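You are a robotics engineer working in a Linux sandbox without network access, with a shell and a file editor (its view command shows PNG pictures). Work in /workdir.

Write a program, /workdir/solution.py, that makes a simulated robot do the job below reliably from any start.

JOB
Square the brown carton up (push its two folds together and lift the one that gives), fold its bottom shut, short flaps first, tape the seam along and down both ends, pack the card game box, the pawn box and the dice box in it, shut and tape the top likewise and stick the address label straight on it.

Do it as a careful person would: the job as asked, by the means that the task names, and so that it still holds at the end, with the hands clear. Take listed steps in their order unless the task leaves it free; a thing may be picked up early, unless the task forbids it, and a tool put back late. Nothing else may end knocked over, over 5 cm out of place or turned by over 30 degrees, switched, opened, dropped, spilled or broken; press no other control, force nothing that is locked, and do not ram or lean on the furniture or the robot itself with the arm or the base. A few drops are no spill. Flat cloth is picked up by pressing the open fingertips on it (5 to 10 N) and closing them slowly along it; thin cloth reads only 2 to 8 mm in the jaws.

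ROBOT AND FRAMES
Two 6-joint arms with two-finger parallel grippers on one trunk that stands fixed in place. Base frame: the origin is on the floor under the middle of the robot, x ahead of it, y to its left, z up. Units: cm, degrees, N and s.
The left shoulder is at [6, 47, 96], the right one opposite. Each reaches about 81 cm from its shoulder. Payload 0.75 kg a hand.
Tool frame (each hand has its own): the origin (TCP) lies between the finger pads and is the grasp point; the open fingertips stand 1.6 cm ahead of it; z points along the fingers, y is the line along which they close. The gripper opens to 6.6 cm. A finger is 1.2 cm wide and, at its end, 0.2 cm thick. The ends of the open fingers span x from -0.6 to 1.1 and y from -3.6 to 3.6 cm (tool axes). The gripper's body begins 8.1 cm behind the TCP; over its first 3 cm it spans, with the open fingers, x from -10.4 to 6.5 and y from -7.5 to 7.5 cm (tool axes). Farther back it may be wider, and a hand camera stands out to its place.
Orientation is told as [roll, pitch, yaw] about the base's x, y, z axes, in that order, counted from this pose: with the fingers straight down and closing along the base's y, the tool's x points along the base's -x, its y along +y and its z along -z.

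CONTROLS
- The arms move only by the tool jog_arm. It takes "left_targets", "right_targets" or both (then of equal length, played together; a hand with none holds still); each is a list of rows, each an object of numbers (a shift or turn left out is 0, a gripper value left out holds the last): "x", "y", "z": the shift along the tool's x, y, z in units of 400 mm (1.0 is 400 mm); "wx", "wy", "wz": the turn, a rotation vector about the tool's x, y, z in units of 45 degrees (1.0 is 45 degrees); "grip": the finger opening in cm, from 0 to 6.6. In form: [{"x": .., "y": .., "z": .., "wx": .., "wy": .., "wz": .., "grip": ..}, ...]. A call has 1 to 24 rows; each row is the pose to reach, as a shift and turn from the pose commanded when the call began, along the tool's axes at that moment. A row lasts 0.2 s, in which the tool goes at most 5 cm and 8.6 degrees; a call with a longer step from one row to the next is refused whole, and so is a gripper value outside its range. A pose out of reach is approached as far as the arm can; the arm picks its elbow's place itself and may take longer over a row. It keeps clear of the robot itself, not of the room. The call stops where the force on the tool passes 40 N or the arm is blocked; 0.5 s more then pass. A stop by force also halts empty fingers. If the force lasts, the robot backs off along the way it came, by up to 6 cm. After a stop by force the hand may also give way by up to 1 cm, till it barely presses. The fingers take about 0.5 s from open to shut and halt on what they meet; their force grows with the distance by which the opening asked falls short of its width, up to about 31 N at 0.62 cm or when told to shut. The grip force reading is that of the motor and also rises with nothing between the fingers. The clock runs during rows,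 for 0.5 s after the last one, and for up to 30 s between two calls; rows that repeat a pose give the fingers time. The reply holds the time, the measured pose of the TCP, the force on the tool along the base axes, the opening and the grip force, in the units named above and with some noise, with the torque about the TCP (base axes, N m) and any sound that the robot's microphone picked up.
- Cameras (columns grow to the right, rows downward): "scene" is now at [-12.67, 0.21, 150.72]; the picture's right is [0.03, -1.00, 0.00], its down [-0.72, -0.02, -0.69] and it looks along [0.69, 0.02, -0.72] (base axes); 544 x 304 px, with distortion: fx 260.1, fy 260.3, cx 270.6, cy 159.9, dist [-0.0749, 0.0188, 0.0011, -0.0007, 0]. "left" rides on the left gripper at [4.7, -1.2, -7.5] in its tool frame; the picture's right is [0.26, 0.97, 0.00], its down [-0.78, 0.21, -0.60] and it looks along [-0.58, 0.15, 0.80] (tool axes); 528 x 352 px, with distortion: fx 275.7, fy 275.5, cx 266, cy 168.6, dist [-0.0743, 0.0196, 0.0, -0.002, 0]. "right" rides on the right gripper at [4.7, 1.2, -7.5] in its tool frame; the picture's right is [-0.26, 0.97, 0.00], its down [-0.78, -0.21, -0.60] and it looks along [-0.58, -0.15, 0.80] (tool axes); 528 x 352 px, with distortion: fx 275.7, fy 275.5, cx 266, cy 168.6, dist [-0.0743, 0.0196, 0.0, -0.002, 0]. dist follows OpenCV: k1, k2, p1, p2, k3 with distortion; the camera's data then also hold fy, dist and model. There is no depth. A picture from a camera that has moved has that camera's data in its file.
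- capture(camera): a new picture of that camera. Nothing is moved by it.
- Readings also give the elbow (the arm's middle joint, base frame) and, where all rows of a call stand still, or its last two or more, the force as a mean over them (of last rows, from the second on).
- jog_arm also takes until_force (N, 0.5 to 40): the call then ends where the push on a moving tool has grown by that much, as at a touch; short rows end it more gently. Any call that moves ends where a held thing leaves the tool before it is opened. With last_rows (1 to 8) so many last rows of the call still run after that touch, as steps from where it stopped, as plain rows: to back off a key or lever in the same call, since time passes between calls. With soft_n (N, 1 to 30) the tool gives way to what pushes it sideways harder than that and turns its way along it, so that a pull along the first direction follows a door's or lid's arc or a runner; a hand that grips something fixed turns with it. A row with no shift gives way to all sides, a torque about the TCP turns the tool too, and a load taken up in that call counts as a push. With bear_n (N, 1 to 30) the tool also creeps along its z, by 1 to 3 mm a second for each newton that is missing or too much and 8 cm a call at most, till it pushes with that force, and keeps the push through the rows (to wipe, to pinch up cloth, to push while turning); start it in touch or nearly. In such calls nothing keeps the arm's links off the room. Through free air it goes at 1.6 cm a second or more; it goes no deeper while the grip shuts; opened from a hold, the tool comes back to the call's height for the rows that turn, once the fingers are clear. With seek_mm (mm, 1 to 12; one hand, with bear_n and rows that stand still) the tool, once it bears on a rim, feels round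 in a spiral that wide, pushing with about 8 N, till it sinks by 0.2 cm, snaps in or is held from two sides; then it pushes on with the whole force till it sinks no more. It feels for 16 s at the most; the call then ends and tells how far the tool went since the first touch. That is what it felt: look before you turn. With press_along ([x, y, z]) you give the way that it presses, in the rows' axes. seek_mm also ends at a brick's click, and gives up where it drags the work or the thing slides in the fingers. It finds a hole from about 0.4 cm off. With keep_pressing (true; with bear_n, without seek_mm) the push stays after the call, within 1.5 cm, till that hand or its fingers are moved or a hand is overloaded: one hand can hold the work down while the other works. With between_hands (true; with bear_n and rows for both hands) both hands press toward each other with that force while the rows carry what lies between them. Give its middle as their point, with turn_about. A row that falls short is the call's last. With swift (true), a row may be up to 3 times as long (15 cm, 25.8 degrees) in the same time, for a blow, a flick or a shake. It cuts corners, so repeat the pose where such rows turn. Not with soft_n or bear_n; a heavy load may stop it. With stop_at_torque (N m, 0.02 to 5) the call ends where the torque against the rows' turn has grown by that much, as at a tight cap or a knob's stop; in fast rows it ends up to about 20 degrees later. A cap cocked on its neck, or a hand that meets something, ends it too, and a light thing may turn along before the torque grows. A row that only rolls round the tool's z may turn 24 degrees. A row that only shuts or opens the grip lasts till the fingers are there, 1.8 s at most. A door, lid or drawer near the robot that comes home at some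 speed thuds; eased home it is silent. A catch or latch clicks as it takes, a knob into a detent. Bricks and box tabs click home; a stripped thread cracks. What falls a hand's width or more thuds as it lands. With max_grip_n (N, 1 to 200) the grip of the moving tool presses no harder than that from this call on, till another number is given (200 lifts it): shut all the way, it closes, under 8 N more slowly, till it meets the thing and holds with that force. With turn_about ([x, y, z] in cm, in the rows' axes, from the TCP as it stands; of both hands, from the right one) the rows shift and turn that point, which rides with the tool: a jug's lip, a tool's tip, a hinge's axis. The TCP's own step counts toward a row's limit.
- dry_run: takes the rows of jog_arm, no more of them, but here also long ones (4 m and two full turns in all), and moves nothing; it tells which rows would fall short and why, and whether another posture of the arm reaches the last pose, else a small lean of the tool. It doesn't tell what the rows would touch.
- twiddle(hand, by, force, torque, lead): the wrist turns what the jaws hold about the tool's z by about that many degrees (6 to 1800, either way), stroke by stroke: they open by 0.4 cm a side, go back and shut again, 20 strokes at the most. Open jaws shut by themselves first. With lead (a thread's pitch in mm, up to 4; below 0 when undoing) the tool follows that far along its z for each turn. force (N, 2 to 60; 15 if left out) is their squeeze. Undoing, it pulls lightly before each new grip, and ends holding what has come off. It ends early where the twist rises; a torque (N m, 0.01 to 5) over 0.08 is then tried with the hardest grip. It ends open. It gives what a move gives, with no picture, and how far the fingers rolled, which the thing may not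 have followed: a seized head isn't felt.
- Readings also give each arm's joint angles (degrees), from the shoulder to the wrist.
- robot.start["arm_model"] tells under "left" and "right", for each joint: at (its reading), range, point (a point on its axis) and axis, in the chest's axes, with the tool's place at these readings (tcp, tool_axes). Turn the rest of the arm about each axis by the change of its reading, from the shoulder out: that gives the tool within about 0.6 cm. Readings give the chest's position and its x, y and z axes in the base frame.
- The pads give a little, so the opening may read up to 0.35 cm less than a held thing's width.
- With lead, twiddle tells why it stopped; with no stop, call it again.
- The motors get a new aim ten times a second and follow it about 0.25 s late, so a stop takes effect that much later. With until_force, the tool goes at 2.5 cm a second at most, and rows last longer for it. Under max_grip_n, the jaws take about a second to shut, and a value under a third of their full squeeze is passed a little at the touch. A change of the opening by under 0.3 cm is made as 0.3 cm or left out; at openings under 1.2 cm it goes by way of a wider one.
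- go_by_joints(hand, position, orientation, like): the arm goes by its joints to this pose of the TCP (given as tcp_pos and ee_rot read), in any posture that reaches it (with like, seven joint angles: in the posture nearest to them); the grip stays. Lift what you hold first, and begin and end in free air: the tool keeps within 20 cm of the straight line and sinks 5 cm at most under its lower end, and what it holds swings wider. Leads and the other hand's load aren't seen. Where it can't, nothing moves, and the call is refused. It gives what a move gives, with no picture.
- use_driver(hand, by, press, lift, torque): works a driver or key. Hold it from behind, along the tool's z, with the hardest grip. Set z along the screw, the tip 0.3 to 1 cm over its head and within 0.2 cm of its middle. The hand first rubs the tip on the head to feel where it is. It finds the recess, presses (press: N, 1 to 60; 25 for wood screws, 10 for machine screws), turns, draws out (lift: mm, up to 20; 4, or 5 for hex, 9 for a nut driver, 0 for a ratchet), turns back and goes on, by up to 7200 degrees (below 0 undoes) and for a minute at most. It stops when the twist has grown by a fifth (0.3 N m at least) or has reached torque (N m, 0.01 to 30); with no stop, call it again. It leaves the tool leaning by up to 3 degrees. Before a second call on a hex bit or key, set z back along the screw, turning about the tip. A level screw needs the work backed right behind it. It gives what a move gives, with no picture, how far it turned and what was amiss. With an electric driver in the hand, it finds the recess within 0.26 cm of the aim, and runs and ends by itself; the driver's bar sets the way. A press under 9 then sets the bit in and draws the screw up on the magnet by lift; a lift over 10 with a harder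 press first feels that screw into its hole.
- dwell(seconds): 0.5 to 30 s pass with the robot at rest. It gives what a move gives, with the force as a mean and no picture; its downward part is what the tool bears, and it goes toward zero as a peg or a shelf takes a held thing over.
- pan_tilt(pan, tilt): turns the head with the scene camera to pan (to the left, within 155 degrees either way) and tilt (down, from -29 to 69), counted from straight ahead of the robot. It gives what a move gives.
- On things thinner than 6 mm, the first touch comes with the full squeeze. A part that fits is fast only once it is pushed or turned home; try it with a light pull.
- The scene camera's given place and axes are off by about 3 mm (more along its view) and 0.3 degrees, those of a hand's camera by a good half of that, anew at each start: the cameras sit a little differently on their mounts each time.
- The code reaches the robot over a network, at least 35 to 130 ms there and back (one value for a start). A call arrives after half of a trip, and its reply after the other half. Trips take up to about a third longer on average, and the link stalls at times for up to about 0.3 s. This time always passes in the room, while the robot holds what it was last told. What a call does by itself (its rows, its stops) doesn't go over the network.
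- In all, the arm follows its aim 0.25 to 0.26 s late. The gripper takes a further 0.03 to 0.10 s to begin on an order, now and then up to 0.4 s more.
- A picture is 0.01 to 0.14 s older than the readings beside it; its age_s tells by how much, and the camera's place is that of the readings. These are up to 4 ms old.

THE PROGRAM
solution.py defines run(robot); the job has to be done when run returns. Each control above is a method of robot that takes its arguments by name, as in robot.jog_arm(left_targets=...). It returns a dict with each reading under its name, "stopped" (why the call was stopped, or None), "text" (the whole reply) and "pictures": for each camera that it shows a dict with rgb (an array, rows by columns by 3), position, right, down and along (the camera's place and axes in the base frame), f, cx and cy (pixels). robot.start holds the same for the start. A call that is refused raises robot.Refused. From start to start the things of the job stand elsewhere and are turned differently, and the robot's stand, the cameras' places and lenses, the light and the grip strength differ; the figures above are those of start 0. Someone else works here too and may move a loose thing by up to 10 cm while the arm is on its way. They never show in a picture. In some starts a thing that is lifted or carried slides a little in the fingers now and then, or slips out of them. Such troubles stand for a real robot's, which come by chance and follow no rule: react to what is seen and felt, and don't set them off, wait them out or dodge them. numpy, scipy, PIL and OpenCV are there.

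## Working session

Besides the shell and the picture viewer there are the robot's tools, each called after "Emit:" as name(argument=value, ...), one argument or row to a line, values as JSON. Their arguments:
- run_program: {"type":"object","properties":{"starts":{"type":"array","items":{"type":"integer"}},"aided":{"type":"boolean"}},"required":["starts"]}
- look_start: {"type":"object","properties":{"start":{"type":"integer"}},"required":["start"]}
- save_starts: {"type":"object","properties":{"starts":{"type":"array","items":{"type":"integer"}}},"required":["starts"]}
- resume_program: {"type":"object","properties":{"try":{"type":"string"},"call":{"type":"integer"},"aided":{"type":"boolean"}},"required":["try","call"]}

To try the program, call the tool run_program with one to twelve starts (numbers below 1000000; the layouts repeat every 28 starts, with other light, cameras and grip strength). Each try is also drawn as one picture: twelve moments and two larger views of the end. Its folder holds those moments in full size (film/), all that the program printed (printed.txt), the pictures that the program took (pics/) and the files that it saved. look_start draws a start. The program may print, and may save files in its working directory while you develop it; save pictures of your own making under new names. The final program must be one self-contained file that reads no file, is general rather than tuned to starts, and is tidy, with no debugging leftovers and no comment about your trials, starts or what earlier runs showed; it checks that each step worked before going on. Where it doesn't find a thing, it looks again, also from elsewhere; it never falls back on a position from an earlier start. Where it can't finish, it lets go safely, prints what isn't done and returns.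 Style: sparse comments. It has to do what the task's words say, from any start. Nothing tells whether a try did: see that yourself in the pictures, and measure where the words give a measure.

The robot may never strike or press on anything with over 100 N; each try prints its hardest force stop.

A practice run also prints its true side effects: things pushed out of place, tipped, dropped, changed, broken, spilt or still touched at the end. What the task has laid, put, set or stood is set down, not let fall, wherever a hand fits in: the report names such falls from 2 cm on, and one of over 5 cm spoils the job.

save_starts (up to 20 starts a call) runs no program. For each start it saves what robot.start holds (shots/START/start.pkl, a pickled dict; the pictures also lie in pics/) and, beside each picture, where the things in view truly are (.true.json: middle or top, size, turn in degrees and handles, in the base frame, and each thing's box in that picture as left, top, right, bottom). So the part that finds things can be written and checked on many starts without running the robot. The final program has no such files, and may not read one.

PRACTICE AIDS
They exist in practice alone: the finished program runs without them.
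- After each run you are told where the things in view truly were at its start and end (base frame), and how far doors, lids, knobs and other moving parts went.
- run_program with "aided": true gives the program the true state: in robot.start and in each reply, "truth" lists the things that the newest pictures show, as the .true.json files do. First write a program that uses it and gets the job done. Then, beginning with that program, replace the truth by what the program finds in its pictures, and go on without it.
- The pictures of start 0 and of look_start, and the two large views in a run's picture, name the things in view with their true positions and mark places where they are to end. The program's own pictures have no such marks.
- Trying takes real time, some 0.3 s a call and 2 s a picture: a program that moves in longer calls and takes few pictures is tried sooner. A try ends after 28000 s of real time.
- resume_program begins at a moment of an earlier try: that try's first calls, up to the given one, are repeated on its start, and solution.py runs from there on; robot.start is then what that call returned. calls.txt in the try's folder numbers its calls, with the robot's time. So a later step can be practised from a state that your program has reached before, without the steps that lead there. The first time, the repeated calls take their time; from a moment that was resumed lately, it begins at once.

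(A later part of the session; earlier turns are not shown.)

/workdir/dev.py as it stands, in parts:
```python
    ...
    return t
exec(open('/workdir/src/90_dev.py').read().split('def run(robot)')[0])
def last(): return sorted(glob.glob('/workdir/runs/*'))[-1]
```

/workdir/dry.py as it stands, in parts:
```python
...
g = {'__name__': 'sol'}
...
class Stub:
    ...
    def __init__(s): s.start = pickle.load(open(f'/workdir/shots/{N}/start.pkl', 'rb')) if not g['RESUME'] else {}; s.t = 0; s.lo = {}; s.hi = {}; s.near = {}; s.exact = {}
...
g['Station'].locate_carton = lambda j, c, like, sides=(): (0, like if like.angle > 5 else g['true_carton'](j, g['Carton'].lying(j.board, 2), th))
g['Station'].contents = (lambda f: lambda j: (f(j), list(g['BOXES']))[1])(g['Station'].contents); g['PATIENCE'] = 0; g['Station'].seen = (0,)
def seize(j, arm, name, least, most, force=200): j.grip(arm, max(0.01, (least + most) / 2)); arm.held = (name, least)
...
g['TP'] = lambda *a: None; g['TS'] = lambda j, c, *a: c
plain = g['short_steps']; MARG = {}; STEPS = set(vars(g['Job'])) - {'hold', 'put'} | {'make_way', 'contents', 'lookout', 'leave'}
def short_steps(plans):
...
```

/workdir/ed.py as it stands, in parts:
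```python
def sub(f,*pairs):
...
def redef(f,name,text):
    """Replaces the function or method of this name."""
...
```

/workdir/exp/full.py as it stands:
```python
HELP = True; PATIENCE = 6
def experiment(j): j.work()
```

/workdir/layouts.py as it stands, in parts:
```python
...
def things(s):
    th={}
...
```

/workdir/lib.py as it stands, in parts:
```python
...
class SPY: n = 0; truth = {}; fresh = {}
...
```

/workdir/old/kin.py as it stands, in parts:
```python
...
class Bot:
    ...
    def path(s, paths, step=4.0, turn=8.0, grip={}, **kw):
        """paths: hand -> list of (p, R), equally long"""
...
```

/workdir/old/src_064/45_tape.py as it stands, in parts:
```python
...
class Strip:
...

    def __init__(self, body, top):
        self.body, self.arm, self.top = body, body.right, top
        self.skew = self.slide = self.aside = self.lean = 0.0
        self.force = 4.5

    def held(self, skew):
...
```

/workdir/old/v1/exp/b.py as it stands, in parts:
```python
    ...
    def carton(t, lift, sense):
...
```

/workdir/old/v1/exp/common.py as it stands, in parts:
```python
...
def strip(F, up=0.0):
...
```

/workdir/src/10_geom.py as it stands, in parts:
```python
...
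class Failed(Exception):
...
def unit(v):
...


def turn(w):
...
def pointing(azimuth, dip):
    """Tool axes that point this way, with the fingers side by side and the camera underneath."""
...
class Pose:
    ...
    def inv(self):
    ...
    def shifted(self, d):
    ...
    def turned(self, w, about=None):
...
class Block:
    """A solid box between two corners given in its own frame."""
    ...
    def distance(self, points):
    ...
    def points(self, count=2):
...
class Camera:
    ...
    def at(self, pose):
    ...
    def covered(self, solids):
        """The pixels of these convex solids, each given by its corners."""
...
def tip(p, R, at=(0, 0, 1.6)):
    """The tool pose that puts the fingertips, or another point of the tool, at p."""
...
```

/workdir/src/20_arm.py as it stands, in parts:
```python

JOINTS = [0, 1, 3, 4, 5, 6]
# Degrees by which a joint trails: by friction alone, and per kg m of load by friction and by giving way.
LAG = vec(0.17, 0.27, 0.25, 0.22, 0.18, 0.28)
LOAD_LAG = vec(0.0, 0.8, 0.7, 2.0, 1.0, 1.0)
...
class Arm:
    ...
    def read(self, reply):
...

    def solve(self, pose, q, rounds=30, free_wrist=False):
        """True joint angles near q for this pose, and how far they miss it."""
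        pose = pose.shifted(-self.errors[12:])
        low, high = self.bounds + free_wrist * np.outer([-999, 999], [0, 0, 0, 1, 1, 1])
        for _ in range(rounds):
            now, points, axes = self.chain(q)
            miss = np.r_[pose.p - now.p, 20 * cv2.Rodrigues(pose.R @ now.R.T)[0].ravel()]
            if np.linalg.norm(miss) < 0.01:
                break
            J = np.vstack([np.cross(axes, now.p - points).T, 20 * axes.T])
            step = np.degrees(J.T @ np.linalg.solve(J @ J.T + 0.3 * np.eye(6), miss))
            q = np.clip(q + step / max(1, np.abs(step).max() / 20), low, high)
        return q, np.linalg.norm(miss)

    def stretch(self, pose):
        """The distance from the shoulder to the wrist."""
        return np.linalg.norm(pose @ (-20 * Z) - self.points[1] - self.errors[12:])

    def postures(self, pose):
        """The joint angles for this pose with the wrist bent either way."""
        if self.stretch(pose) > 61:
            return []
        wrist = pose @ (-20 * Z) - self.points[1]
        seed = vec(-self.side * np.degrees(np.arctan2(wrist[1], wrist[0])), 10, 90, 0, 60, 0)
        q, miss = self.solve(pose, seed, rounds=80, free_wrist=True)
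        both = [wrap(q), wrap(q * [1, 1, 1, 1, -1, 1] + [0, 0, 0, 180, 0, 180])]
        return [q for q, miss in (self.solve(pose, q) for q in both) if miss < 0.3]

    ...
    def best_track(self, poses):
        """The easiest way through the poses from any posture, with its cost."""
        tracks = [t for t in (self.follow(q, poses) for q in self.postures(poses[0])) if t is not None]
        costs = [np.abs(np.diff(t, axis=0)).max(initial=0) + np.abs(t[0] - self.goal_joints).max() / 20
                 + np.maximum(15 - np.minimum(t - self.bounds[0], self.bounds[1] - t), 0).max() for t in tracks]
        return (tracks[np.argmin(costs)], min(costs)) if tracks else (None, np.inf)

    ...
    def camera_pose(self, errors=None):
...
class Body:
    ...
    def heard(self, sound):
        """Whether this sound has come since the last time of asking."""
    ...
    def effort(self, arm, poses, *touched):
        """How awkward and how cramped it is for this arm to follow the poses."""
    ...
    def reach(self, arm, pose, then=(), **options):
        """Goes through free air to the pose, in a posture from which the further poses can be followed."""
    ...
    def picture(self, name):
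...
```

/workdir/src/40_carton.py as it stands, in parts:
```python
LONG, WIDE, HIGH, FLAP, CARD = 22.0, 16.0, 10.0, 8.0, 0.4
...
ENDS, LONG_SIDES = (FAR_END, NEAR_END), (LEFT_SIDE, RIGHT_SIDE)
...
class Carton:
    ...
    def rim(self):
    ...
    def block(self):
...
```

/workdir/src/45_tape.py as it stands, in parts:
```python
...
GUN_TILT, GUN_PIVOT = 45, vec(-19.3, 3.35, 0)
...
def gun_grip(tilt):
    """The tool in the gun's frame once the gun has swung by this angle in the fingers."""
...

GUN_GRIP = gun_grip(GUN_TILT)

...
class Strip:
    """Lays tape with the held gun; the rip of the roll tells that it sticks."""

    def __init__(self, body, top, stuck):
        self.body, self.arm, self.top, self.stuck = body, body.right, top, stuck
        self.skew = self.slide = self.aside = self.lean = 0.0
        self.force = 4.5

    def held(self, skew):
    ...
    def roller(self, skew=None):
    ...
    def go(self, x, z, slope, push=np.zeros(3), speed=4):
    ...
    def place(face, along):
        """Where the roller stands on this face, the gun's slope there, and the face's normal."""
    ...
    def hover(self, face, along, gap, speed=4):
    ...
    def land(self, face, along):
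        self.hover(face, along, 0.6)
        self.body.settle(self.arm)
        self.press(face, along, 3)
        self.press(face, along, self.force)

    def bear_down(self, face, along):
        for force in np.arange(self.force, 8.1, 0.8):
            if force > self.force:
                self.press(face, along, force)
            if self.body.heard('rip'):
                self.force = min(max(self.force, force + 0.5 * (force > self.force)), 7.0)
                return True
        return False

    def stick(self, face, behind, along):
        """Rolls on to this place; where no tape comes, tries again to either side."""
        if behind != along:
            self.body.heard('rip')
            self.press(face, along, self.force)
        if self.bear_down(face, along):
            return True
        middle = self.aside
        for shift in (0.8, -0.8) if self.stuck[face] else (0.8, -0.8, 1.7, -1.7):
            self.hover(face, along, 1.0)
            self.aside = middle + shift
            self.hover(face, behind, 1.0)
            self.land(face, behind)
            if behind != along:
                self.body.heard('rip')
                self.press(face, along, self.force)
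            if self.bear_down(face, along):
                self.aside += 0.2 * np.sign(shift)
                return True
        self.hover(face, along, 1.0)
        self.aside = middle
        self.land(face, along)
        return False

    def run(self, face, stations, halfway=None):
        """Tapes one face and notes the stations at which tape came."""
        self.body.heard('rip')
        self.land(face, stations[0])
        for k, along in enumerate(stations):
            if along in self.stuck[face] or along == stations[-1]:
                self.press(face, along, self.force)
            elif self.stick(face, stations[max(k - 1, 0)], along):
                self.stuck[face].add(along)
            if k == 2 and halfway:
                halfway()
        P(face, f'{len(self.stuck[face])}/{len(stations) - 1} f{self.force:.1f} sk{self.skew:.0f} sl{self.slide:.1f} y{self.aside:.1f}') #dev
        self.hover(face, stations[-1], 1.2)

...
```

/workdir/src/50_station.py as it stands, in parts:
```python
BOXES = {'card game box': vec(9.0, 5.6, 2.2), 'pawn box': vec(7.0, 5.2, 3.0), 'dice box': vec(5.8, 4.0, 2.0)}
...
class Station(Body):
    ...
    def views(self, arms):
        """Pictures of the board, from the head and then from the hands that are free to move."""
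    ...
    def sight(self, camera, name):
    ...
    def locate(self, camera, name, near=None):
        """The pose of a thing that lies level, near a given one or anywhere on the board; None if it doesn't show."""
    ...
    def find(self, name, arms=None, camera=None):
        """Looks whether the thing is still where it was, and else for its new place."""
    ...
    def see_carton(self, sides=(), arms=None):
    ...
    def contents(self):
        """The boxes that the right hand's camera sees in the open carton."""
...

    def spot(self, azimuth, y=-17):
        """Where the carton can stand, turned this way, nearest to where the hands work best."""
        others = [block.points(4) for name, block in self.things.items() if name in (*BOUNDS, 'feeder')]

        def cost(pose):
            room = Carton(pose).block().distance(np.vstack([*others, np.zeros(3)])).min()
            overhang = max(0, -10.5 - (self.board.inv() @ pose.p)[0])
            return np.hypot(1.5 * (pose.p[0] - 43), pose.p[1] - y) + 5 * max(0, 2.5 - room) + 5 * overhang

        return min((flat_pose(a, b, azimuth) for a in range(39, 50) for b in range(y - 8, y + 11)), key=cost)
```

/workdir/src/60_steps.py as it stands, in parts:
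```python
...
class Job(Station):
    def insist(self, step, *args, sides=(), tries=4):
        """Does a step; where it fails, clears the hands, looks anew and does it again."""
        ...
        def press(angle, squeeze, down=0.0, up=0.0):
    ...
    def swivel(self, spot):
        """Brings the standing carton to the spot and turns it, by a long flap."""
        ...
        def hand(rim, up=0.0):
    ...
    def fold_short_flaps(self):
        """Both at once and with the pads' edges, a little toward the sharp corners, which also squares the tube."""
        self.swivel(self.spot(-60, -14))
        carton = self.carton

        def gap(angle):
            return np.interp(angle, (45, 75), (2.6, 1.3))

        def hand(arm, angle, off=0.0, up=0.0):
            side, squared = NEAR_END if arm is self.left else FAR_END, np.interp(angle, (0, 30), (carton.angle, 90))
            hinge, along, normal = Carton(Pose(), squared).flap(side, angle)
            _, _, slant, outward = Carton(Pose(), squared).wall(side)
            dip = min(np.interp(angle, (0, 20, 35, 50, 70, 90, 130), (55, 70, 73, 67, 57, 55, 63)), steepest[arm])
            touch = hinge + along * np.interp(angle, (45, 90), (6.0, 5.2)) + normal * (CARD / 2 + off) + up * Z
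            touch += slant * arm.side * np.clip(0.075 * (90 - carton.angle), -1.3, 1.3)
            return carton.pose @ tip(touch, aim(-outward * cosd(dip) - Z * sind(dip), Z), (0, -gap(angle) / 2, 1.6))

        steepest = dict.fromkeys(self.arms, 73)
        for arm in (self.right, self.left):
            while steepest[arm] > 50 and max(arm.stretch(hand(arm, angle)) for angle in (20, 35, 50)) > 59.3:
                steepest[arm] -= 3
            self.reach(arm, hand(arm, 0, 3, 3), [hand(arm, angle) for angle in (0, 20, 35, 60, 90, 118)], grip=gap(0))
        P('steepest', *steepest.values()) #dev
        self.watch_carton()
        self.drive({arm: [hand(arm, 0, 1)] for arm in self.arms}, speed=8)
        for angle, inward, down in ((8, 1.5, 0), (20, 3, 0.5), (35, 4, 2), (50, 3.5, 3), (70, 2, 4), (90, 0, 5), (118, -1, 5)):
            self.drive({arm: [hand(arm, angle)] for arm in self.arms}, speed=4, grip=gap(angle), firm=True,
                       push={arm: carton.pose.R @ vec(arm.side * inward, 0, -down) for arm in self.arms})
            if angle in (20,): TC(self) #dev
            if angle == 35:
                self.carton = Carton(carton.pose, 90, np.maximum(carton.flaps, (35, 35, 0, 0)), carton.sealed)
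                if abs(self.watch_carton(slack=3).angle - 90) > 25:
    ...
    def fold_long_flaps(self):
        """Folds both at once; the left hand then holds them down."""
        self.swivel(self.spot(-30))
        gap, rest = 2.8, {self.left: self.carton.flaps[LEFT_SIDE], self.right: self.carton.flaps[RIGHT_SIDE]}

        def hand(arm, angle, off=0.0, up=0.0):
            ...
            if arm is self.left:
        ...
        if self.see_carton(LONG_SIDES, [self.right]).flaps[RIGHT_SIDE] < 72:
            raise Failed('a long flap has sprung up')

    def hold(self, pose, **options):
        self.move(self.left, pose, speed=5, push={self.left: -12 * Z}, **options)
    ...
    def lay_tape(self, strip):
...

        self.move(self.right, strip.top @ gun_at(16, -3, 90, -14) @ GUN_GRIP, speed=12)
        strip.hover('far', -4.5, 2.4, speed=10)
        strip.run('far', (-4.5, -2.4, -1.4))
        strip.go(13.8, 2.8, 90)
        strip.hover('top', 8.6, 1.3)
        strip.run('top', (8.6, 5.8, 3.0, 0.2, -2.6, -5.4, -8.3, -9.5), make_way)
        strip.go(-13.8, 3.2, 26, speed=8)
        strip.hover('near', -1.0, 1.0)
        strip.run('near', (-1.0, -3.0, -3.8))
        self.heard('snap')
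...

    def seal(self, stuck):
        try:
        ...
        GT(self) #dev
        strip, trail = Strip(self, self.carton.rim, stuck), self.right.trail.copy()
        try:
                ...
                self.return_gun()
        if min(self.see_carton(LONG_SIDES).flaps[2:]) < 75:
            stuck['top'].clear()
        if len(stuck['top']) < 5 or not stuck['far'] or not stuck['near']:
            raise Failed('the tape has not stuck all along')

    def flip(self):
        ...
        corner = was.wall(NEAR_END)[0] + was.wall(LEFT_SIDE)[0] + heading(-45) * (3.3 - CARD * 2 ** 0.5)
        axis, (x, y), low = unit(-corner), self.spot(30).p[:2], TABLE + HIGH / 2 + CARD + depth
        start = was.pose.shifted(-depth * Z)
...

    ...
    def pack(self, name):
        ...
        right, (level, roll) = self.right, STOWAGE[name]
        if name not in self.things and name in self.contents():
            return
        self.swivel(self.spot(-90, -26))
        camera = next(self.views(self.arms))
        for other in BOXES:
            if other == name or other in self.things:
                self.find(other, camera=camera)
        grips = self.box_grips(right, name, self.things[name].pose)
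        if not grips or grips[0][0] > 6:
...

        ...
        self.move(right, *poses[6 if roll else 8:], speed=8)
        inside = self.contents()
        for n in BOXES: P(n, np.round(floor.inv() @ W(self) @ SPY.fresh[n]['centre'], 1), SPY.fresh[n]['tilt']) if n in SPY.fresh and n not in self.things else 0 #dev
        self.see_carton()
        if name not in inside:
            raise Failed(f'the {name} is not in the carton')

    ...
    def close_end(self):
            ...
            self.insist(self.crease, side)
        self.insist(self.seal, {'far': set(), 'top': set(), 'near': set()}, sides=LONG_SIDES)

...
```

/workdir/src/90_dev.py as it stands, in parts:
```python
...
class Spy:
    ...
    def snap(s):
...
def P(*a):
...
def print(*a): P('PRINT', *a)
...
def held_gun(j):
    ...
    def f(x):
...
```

```bash
cd /workdir && python3 - <<'E'
from ed import *
sub('src/20_arm.py',
'''        """True joint angles near q for this pose, and how far they miss it."""
        pose = pose.shifted(-self.errors[12:])
''','''        """True joint angles near q for this pose, and how far they miss it."""
        pose = self.within_reach(pose).shifted(-self.errors[12:])
''',
'''    def stretch(self, pose):
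        """The distance from the shoulder to the wrist."""
        return np.linalg.norm(pose @ (-20 * Z) - self.points[1] - self.errors[12:])

''','',
'''    def solve(self, pose, q,''','''    def stretch(self, pose):
        """The distance from the shoulder to the wrist."""
        return np.linalg.norm(pose @ (-20 * Z) - self.points[1] - self.errors[12:])

    def within_reach(self, pose):
        """The pose, leaned a little toward the shoulder where the arm is too short for it."""
        stretch, point = self.stretch(pose), pose @ self.contact
        if stretch < MOST_STRETCH:
            return pose
        axis = np.cross(pose @ (-20 * Z) - point, self.points[1] - point) / stretch
        return pose.turned(unit(axis) * min(10, np.degrees((stretch - MOST_STRETCH) / np.linalg.norm(axis))), point)

    def solve(self, pose, q,''',
"        if self.stretch(pose) > 61:","        if self.stretch(pose) > MOST_STRETCH + 4:",
"JOINTS = [0, 1, 3, 4, 5, 6]\n","JOINTS = [0, 1, 3, 4, 5, 6]\nMOST_STRETCH = 59.4\n",
"""        return (tracks[np.argmin(costs)], min(costs)) if tracks else (None, np.inf)""",
"""        strained = 5 * max(0, max(map(self.stretch, poses)) - 57)
        return (tracks[np.argmin(costs)], min(costs) + strained) if tracks else (None, np.inf)""")

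sub('src/45_tape.py',"GUN_GRIP = gun_grip(GUN_TILT)","GUN_GRIP = gun_grip(GUN_TILT + 2)",
"""    def __init__(self, body, top, stuck):
        self.body, self.arm, self.top, self.stuck = body, body.right, top, stuck
        self.skew = self.slide = self.aside = self.lean = 0.0
        self.force = 4.5
""","""    def __init__(self, body, top):
        self.body, self.arm, self.top = body, body.right, top
        self.skew = self.slide = self.aside = self.lean = 0.0
        self.forces = {'far': 4.8, 'top': 4.8, 'near': 5.4}
""",
"""        self.press(face, along, 3)
        self.press(face, along, self.force)
""","""        self.press(face, along, 3)
        self.press(face, along, self.forces[face])
""")
redef('src/45_tape.py','bear_down','''
    def roll(self, face, behind, along):
        """Rolls on to this place and tells whether tape has come, if need be under more force."""
        if behind != along:
            self.body.heard('rip')
            self.press(face, along, self.forces[face])
        if self.body.heard('rip'):
            return True
        for more in (0.8, 1.6):
            self.press(face, along, self.forces[face] + more)
            if self.body.heard('rip'):
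                self.forces[face] = min(self.forces[face] + more, 6.5)
                return True
        return False
''')
redef('src/45_tape.py','stick','''
    def stick(self, face, behind, along):
        """Lays the tape up to this place; where none comes, the roller is off the seam and tries to either side."""
        middle, first = self.aside, behind == along
        for shift in (0, -0.9, 0.9, -1.9, 1.9):
            if shift:
                self.hover(face, along, 1.0)
                self.aside = middle + shift
                self.hover(face, behind, 1.0)
                self.land(face, behind)
            if self.roll(face, behind, along):
                self.aside += 0.4 * first * np.sign(shift)
                return
        raise Failed('the tape has not stuck all along')
''')
redef('src/45_tape.py','run','''
    def run(self, face, stations, halfway=None):
        self.body.heard('rip')
        self.land(face, stations[0])
        for k, along in enumerate(stations):
            self.stick(face, stations[max(k - 1, 0)], along)
            if k == 2 and halfway:
                halfway()
        P(face, f'f{self.forces[face]:.1f} sk{self.skew:.0f} sl{self.slide:.1f} y{self.aside:.1f}', *ROLL); ROLL.clear() #dev
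        self.hover(face, stations[-1], 1.2)
''')
s=open('src/45_tape.py').read(); import re
s=re.sub(r"        P\('~'.*#dev\n","        TR(self, push) #dev\n",s); open('src/45_tape.py','w').write(s)
open('src/90_dev.py','a').write('''ROLL = []
def TR(s, push):
    G = held_gun(s.body)
    if push.any() or SPY.last.get('heard'):
        p = s.top.inv() @ G.p if G else s.roller(); ROLL.append(f"({p[0]:.1f},{p[1]:.1f},{p[2]:.1f}){SPY.last.get('heard', '')[:1].upper()}")
''')
sub('src/60_steps.py',
"""        strip.hover('far', -4.5, 2.4, speed=10)
        strip.run('far', (-4.5, -2.4, -1.4))
        strip.go(13.8, 2.8, 90)
        strip.hover('top', 8.6, 1.3)
        strip.run('top', (8.6, 5.8, 3.0, 0.2, -2.6, -5.4, -8.3, -9.5), make_way)
""","""        strip.aside -= 0.3
        strip.hover('far', -4.3, 2.4, speed=10)
        strip.run('far', (-4.3, -1.2))
        strip.aside += 0.3
        strip.go(13.8, 2.8, 88)
        strip.hover('top', 8.8, 1.3)
        strip.run('top', (8.8, 6.0, 3.2, 0.6, -2.0, -4.5, -7.0, -9.6), make_way)
""",
"strip.run('near', (-1.0, -3.0, -3.8))","strip.run('near', (-1.0, -3.9))",
"    def seal(self, stuck):","    def seal(self):",
"Strip(self, self.carton.rim, stuck)","Strip(self, self.carton.rim)",
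"""        if min(self.see_carton(LONG_SIDES).flaps[2:]) < 75:
            stuck['top'].clear()
        if len(stuck['top']) < 5 or not stuck['far'] or not stuck['near']:
            raise Failed('the tape has not stuck all along')
""","""        if max(self.see_carton(LONG_SIDES).flaps[2:]) < 75:
            raise Failed('the tape does not hold the flaps')
        self.carton.flaps[2:] = 90
""",
"self.insist(self.seal, {'far': set(), 'top': set(), 'near': set()}, sides=LONG_SIDES)","self.insist(self.seal, sides=LONG_SIDES)",
"self.swivel(self.spot(-30))","self.swivel(self.spot(-32))",
"self.spot(30).p[:2]","self.spot(30, -16).p[:2]",
"""            raise Failed('a long flap has sprung up')
""","""            raise Failed('a long flap has sprung up')
        self.carton.flaps[2:] = 90
""",
"""            dip = min(np.interp(angle, (0, 20, 35, 50, 70, 90, 130), (55, 70, 73, 67, 57, 55, 63)), steepest[arm])
""","""            dip = np.interp(angle, (0, 20, 35, 50, 70, 90, 130), (55, 70, 73, 67, 57, 55, 63))
            dip = min(dip, 65) if arm is self.left else dip
""",
"""        steepest = dict.fromkeys(self.arms, 73)
""","",
"""            while steepest[arm] > 50 and max(arm.stretch(hand(arm, angle)) for angle in (20, 35, 50)) > 59.3:
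                steepest[arm] -= 3
""","",
"""        P('steepest', *steepest.values()) #dev
""","",
"""        if name not in self.things and name in self.contents():
            return
        self.swivel(self.spot(-90, -26))
        camera = next(self.views(self.arms))
        for other in BOXES:
            if other == name or other in self.things:
                self.find(other, camera=camera)
""","""        if name not in self.things and self.fallen_in(name):
            return
        self.swivel(self.spot(-90, -26))
        camera = next(self.views(self.arms))
        for other in BOXES:
            if other in self.things:
                self.find(other, camera=camera)
""",
"""        inside = self.contents()
""","""        inside = self.shows_inside(name)
""",
"""        if name not in inside:
            raise""","""        if not inside and self.locate(self.picture('scene'), name):
            raise""")
s=open('src/60_steps.py').read().replace('self.spot(-60, -14)','self.spot(-60)'); open('src/60_steps.py','w').write(s)
sub('src/50_station.py','def spot(self, azimuth, y=-17)','def spot(self, azimuth, y=-14)')
redef('src/50_station.py','contents','''
    def shows_inside(self, name):
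        """Whether the right hand's camera sees this box in the open carton; glare may hide it from one place."""
        arm, top = self.right, self.carton.rim.shifted(FLAP * Z)
        for eye in ((-5, 0, 15), (3, 3, 15)):
            poses = [top @ Pose(R=turn(Z * way)) @ tip(eye, pointing(0, 112), arm.eye.p) for way in (0, 180)]
            self.reach(arm, min(poses, key=lambda pose: self.effort(arm, [pose])), grip=6.6)
            camera = self.picture(arm.name).at(arm.camera_pose())
            inside = camera.covered([Block(self.carton.pose, (-10, -7.5, 0), (10, 7.5, 0)).points()])
            count = (self.sight(camera, name).coarse[inside & (camera.image.max(-1) > 60)] > 0.5).sum()
            P('  inside', count) #dev
            if count > 200:
                return True
        return False

    def fallen_in(self, name):
        """Looks for a box that has left the hand, and tells whether it is in the carton."""
        if self.shows_inside(name):
            return True
        self.find(name)
        if self.carton.block().distance(self.things[name].pose.p + Z) < 0:
            del self.things[name]
        return name not in self.things
''')
sub('dry.py',"g['Station'].contents = (lambda f: lambda j: (f(j), list(g['BOXES']))[1])(g['Station'].contents)","g['Station'].shows_inside = (lambda f: lambda j, n: (f(j, n), True)[1])(g['Station'].shows_inside)","'contents'","'shows_inside'")
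E
cat > tmp/g.py <<'E'
import sys; sys.path.insert(0,'/workdir')
from lib import *
j,cam=snap('065_start6',295)
inside = cam.covered([Block(j.carton.pose, (-10, -7.5, 0), (10, 7.5, 0)).points()])
m=(j.sight(cam,'dice box').coarse>0.5)&inside; print(np.percentile(cam.image[m],(5,50,95,100),0))
E
python3 tmp/g.py; ./mk exp/full.py; ./dryall | grep -v "^==\|gun lay_tape\|return_gun\|flip carry"; ./marg
```

```text
[[ 9.  2.  0.]
 [14.  5.  2.]
 [21.  7.  3.]
 [24.  8.  5.]]
sol.Failed: the left arm has no posture for the at [53. -4. 87.]

During handling of the above exception, another exception occurred:

RuntimeError: enough

[251] real time 13.11
in insist in pack in relay in pick in lookout in reach in run in experiment in work in insist == 1 shift 6 lean (0, 20) gun (0, 0) gun (0, 0) gun (0, 0) gun (0, 0) 
32 left pawn box 1.1 cam insist square_up press
square_up right stretch 57.4 (2) joint1 21 (2) wrist 35 (11)
square_up left stretch 57.0 (9) joint1 6 (18) wrist 8 (3)
stand_up right stretch 56.8 (16) joint4 7 (3) wrist 54 (2)
fold_short_flaps right stretch 57.0 (2) joint4 26 (2) wrist 69 (14)
fold_short_flaps left stretch 62.9 (18) joint1 16 (18) wrist 35 (2)
crease right stretch 58.8 (2) joint4 27 (5) wrist 43 (14)
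fold_long_flaps left stretch 59.4 (11) joint1 21 (14) wrist 27 (2)
take_gun right stretch 55.4 (2) joint5 0 (12) wrist 34 (1)
lay_tape right stretch 58.7 (2) joint1 31 (2) wrist 36 (14)
make_way left stretch 58.8 (11) joint1 14 (7) wrist 28 (2)
leave right stretch 58.0 (2) joint4 36 (2) wrist 59 (2)
seal left stretch 59.3 (11) joint1 14 (7) wrist 40 (12)
return_gun right stretch 55.4 (2) joint5 0 (12) wrist 34 (1)
seal right stretch 51.7 (2) joint5 8 (19) wrist 54 (13)
flip right stretch 52.5 (2) joint4 9 (11) wrist 67 (14)
lookout left stretch 57.8 (3) joint5 9 (4) wrist 30 (6)
pick left stretch 61.5 (3) joint1 2 (3) wrist 30 (6)
relay left stretch 59.2 (3) joint1 11 (3) wrist 23 (12)
lookout right stretch 57.4 (19) joint1 19 (11) wrist 38 (14)
pick right stretch 60.6 (9) joint1 2 (8) wrist 40 (14)
pack right stretch 55.4 (12) joint4 16 (12) wrist 10 (4)
shows_inside right stretch 60.5 (2) joint4 4 (2) wrist 66 (4)
stick_label left stretch 52.0 (7) joint5 0 (18) wrist 18 (12)
stick_label right stretch 58.9 (2) joint1 18 (2) wrist 74 (14)
relay right stretch 55.5 (14) joint1 20 (14) wrist 20 (14)
```

```bash
cd /workdir && ls && wc -l src/*
```

```text
__pycache__
dev.py
dry.py
dryall
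ed.py
exp
layouts.py
lg
lib.py
marg
mk
mont.py
old
pic
pics
rect.py
runs
see
shape.py
shots
solution.py
src
start0
t_cal.py
t_fit.py
t_fit2.py
t_grid.py
t_gun.py
tmp
   211 src/10_geom.py
   421 src/20_arm.py
    95 src/30_board.py
   102 src/35_sight.py
    66 src/40_carton.py
   120 src/45_tape.py
   259 src/50_station.py
   564 src/60_steps.py
   179 src/90_dev.py
  2017 total
Run 057: fingertip ENDS are frictionless on walls (squeeze does not lift). Call 220 = bottom taped, gun back, hands free. Trying V-block corner grip with pad edges.
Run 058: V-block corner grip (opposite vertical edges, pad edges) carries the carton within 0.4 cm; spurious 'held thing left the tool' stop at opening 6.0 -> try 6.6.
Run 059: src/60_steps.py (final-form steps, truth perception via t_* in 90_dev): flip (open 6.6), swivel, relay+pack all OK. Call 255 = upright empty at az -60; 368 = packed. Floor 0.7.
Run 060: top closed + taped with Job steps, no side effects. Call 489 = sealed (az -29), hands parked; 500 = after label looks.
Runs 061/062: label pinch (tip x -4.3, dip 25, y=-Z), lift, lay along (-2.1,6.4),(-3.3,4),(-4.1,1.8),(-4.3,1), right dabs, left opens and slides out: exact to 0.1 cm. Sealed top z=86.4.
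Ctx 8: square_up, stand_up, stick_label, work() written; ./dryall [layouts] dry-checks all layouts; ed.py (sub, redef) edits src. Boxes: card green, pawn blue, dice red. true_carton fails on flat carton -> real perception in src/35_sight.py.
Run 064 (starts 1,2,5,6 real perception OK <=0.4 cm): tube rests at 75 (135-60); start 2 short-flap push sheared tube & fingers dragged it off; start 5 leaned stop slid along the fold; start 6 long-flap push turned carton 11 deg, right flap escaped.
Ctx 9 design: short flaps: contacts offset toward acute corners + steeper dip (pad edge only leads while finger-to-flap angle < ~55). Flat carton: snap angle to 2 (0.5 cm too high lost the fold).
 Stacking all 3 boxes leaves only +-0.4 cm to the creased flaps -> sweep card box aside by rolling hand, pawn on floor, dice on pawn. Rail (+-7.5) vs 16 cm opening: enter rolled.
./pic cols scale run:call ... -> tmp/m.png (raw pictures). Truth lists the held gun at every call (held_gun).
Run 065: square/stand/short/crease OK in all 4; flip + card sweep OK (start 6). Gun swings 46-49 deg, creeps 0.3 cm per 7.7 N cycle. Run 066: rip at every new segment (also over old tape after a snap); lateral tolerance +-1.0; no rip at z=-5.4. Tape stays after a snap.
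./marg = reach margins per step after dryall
```

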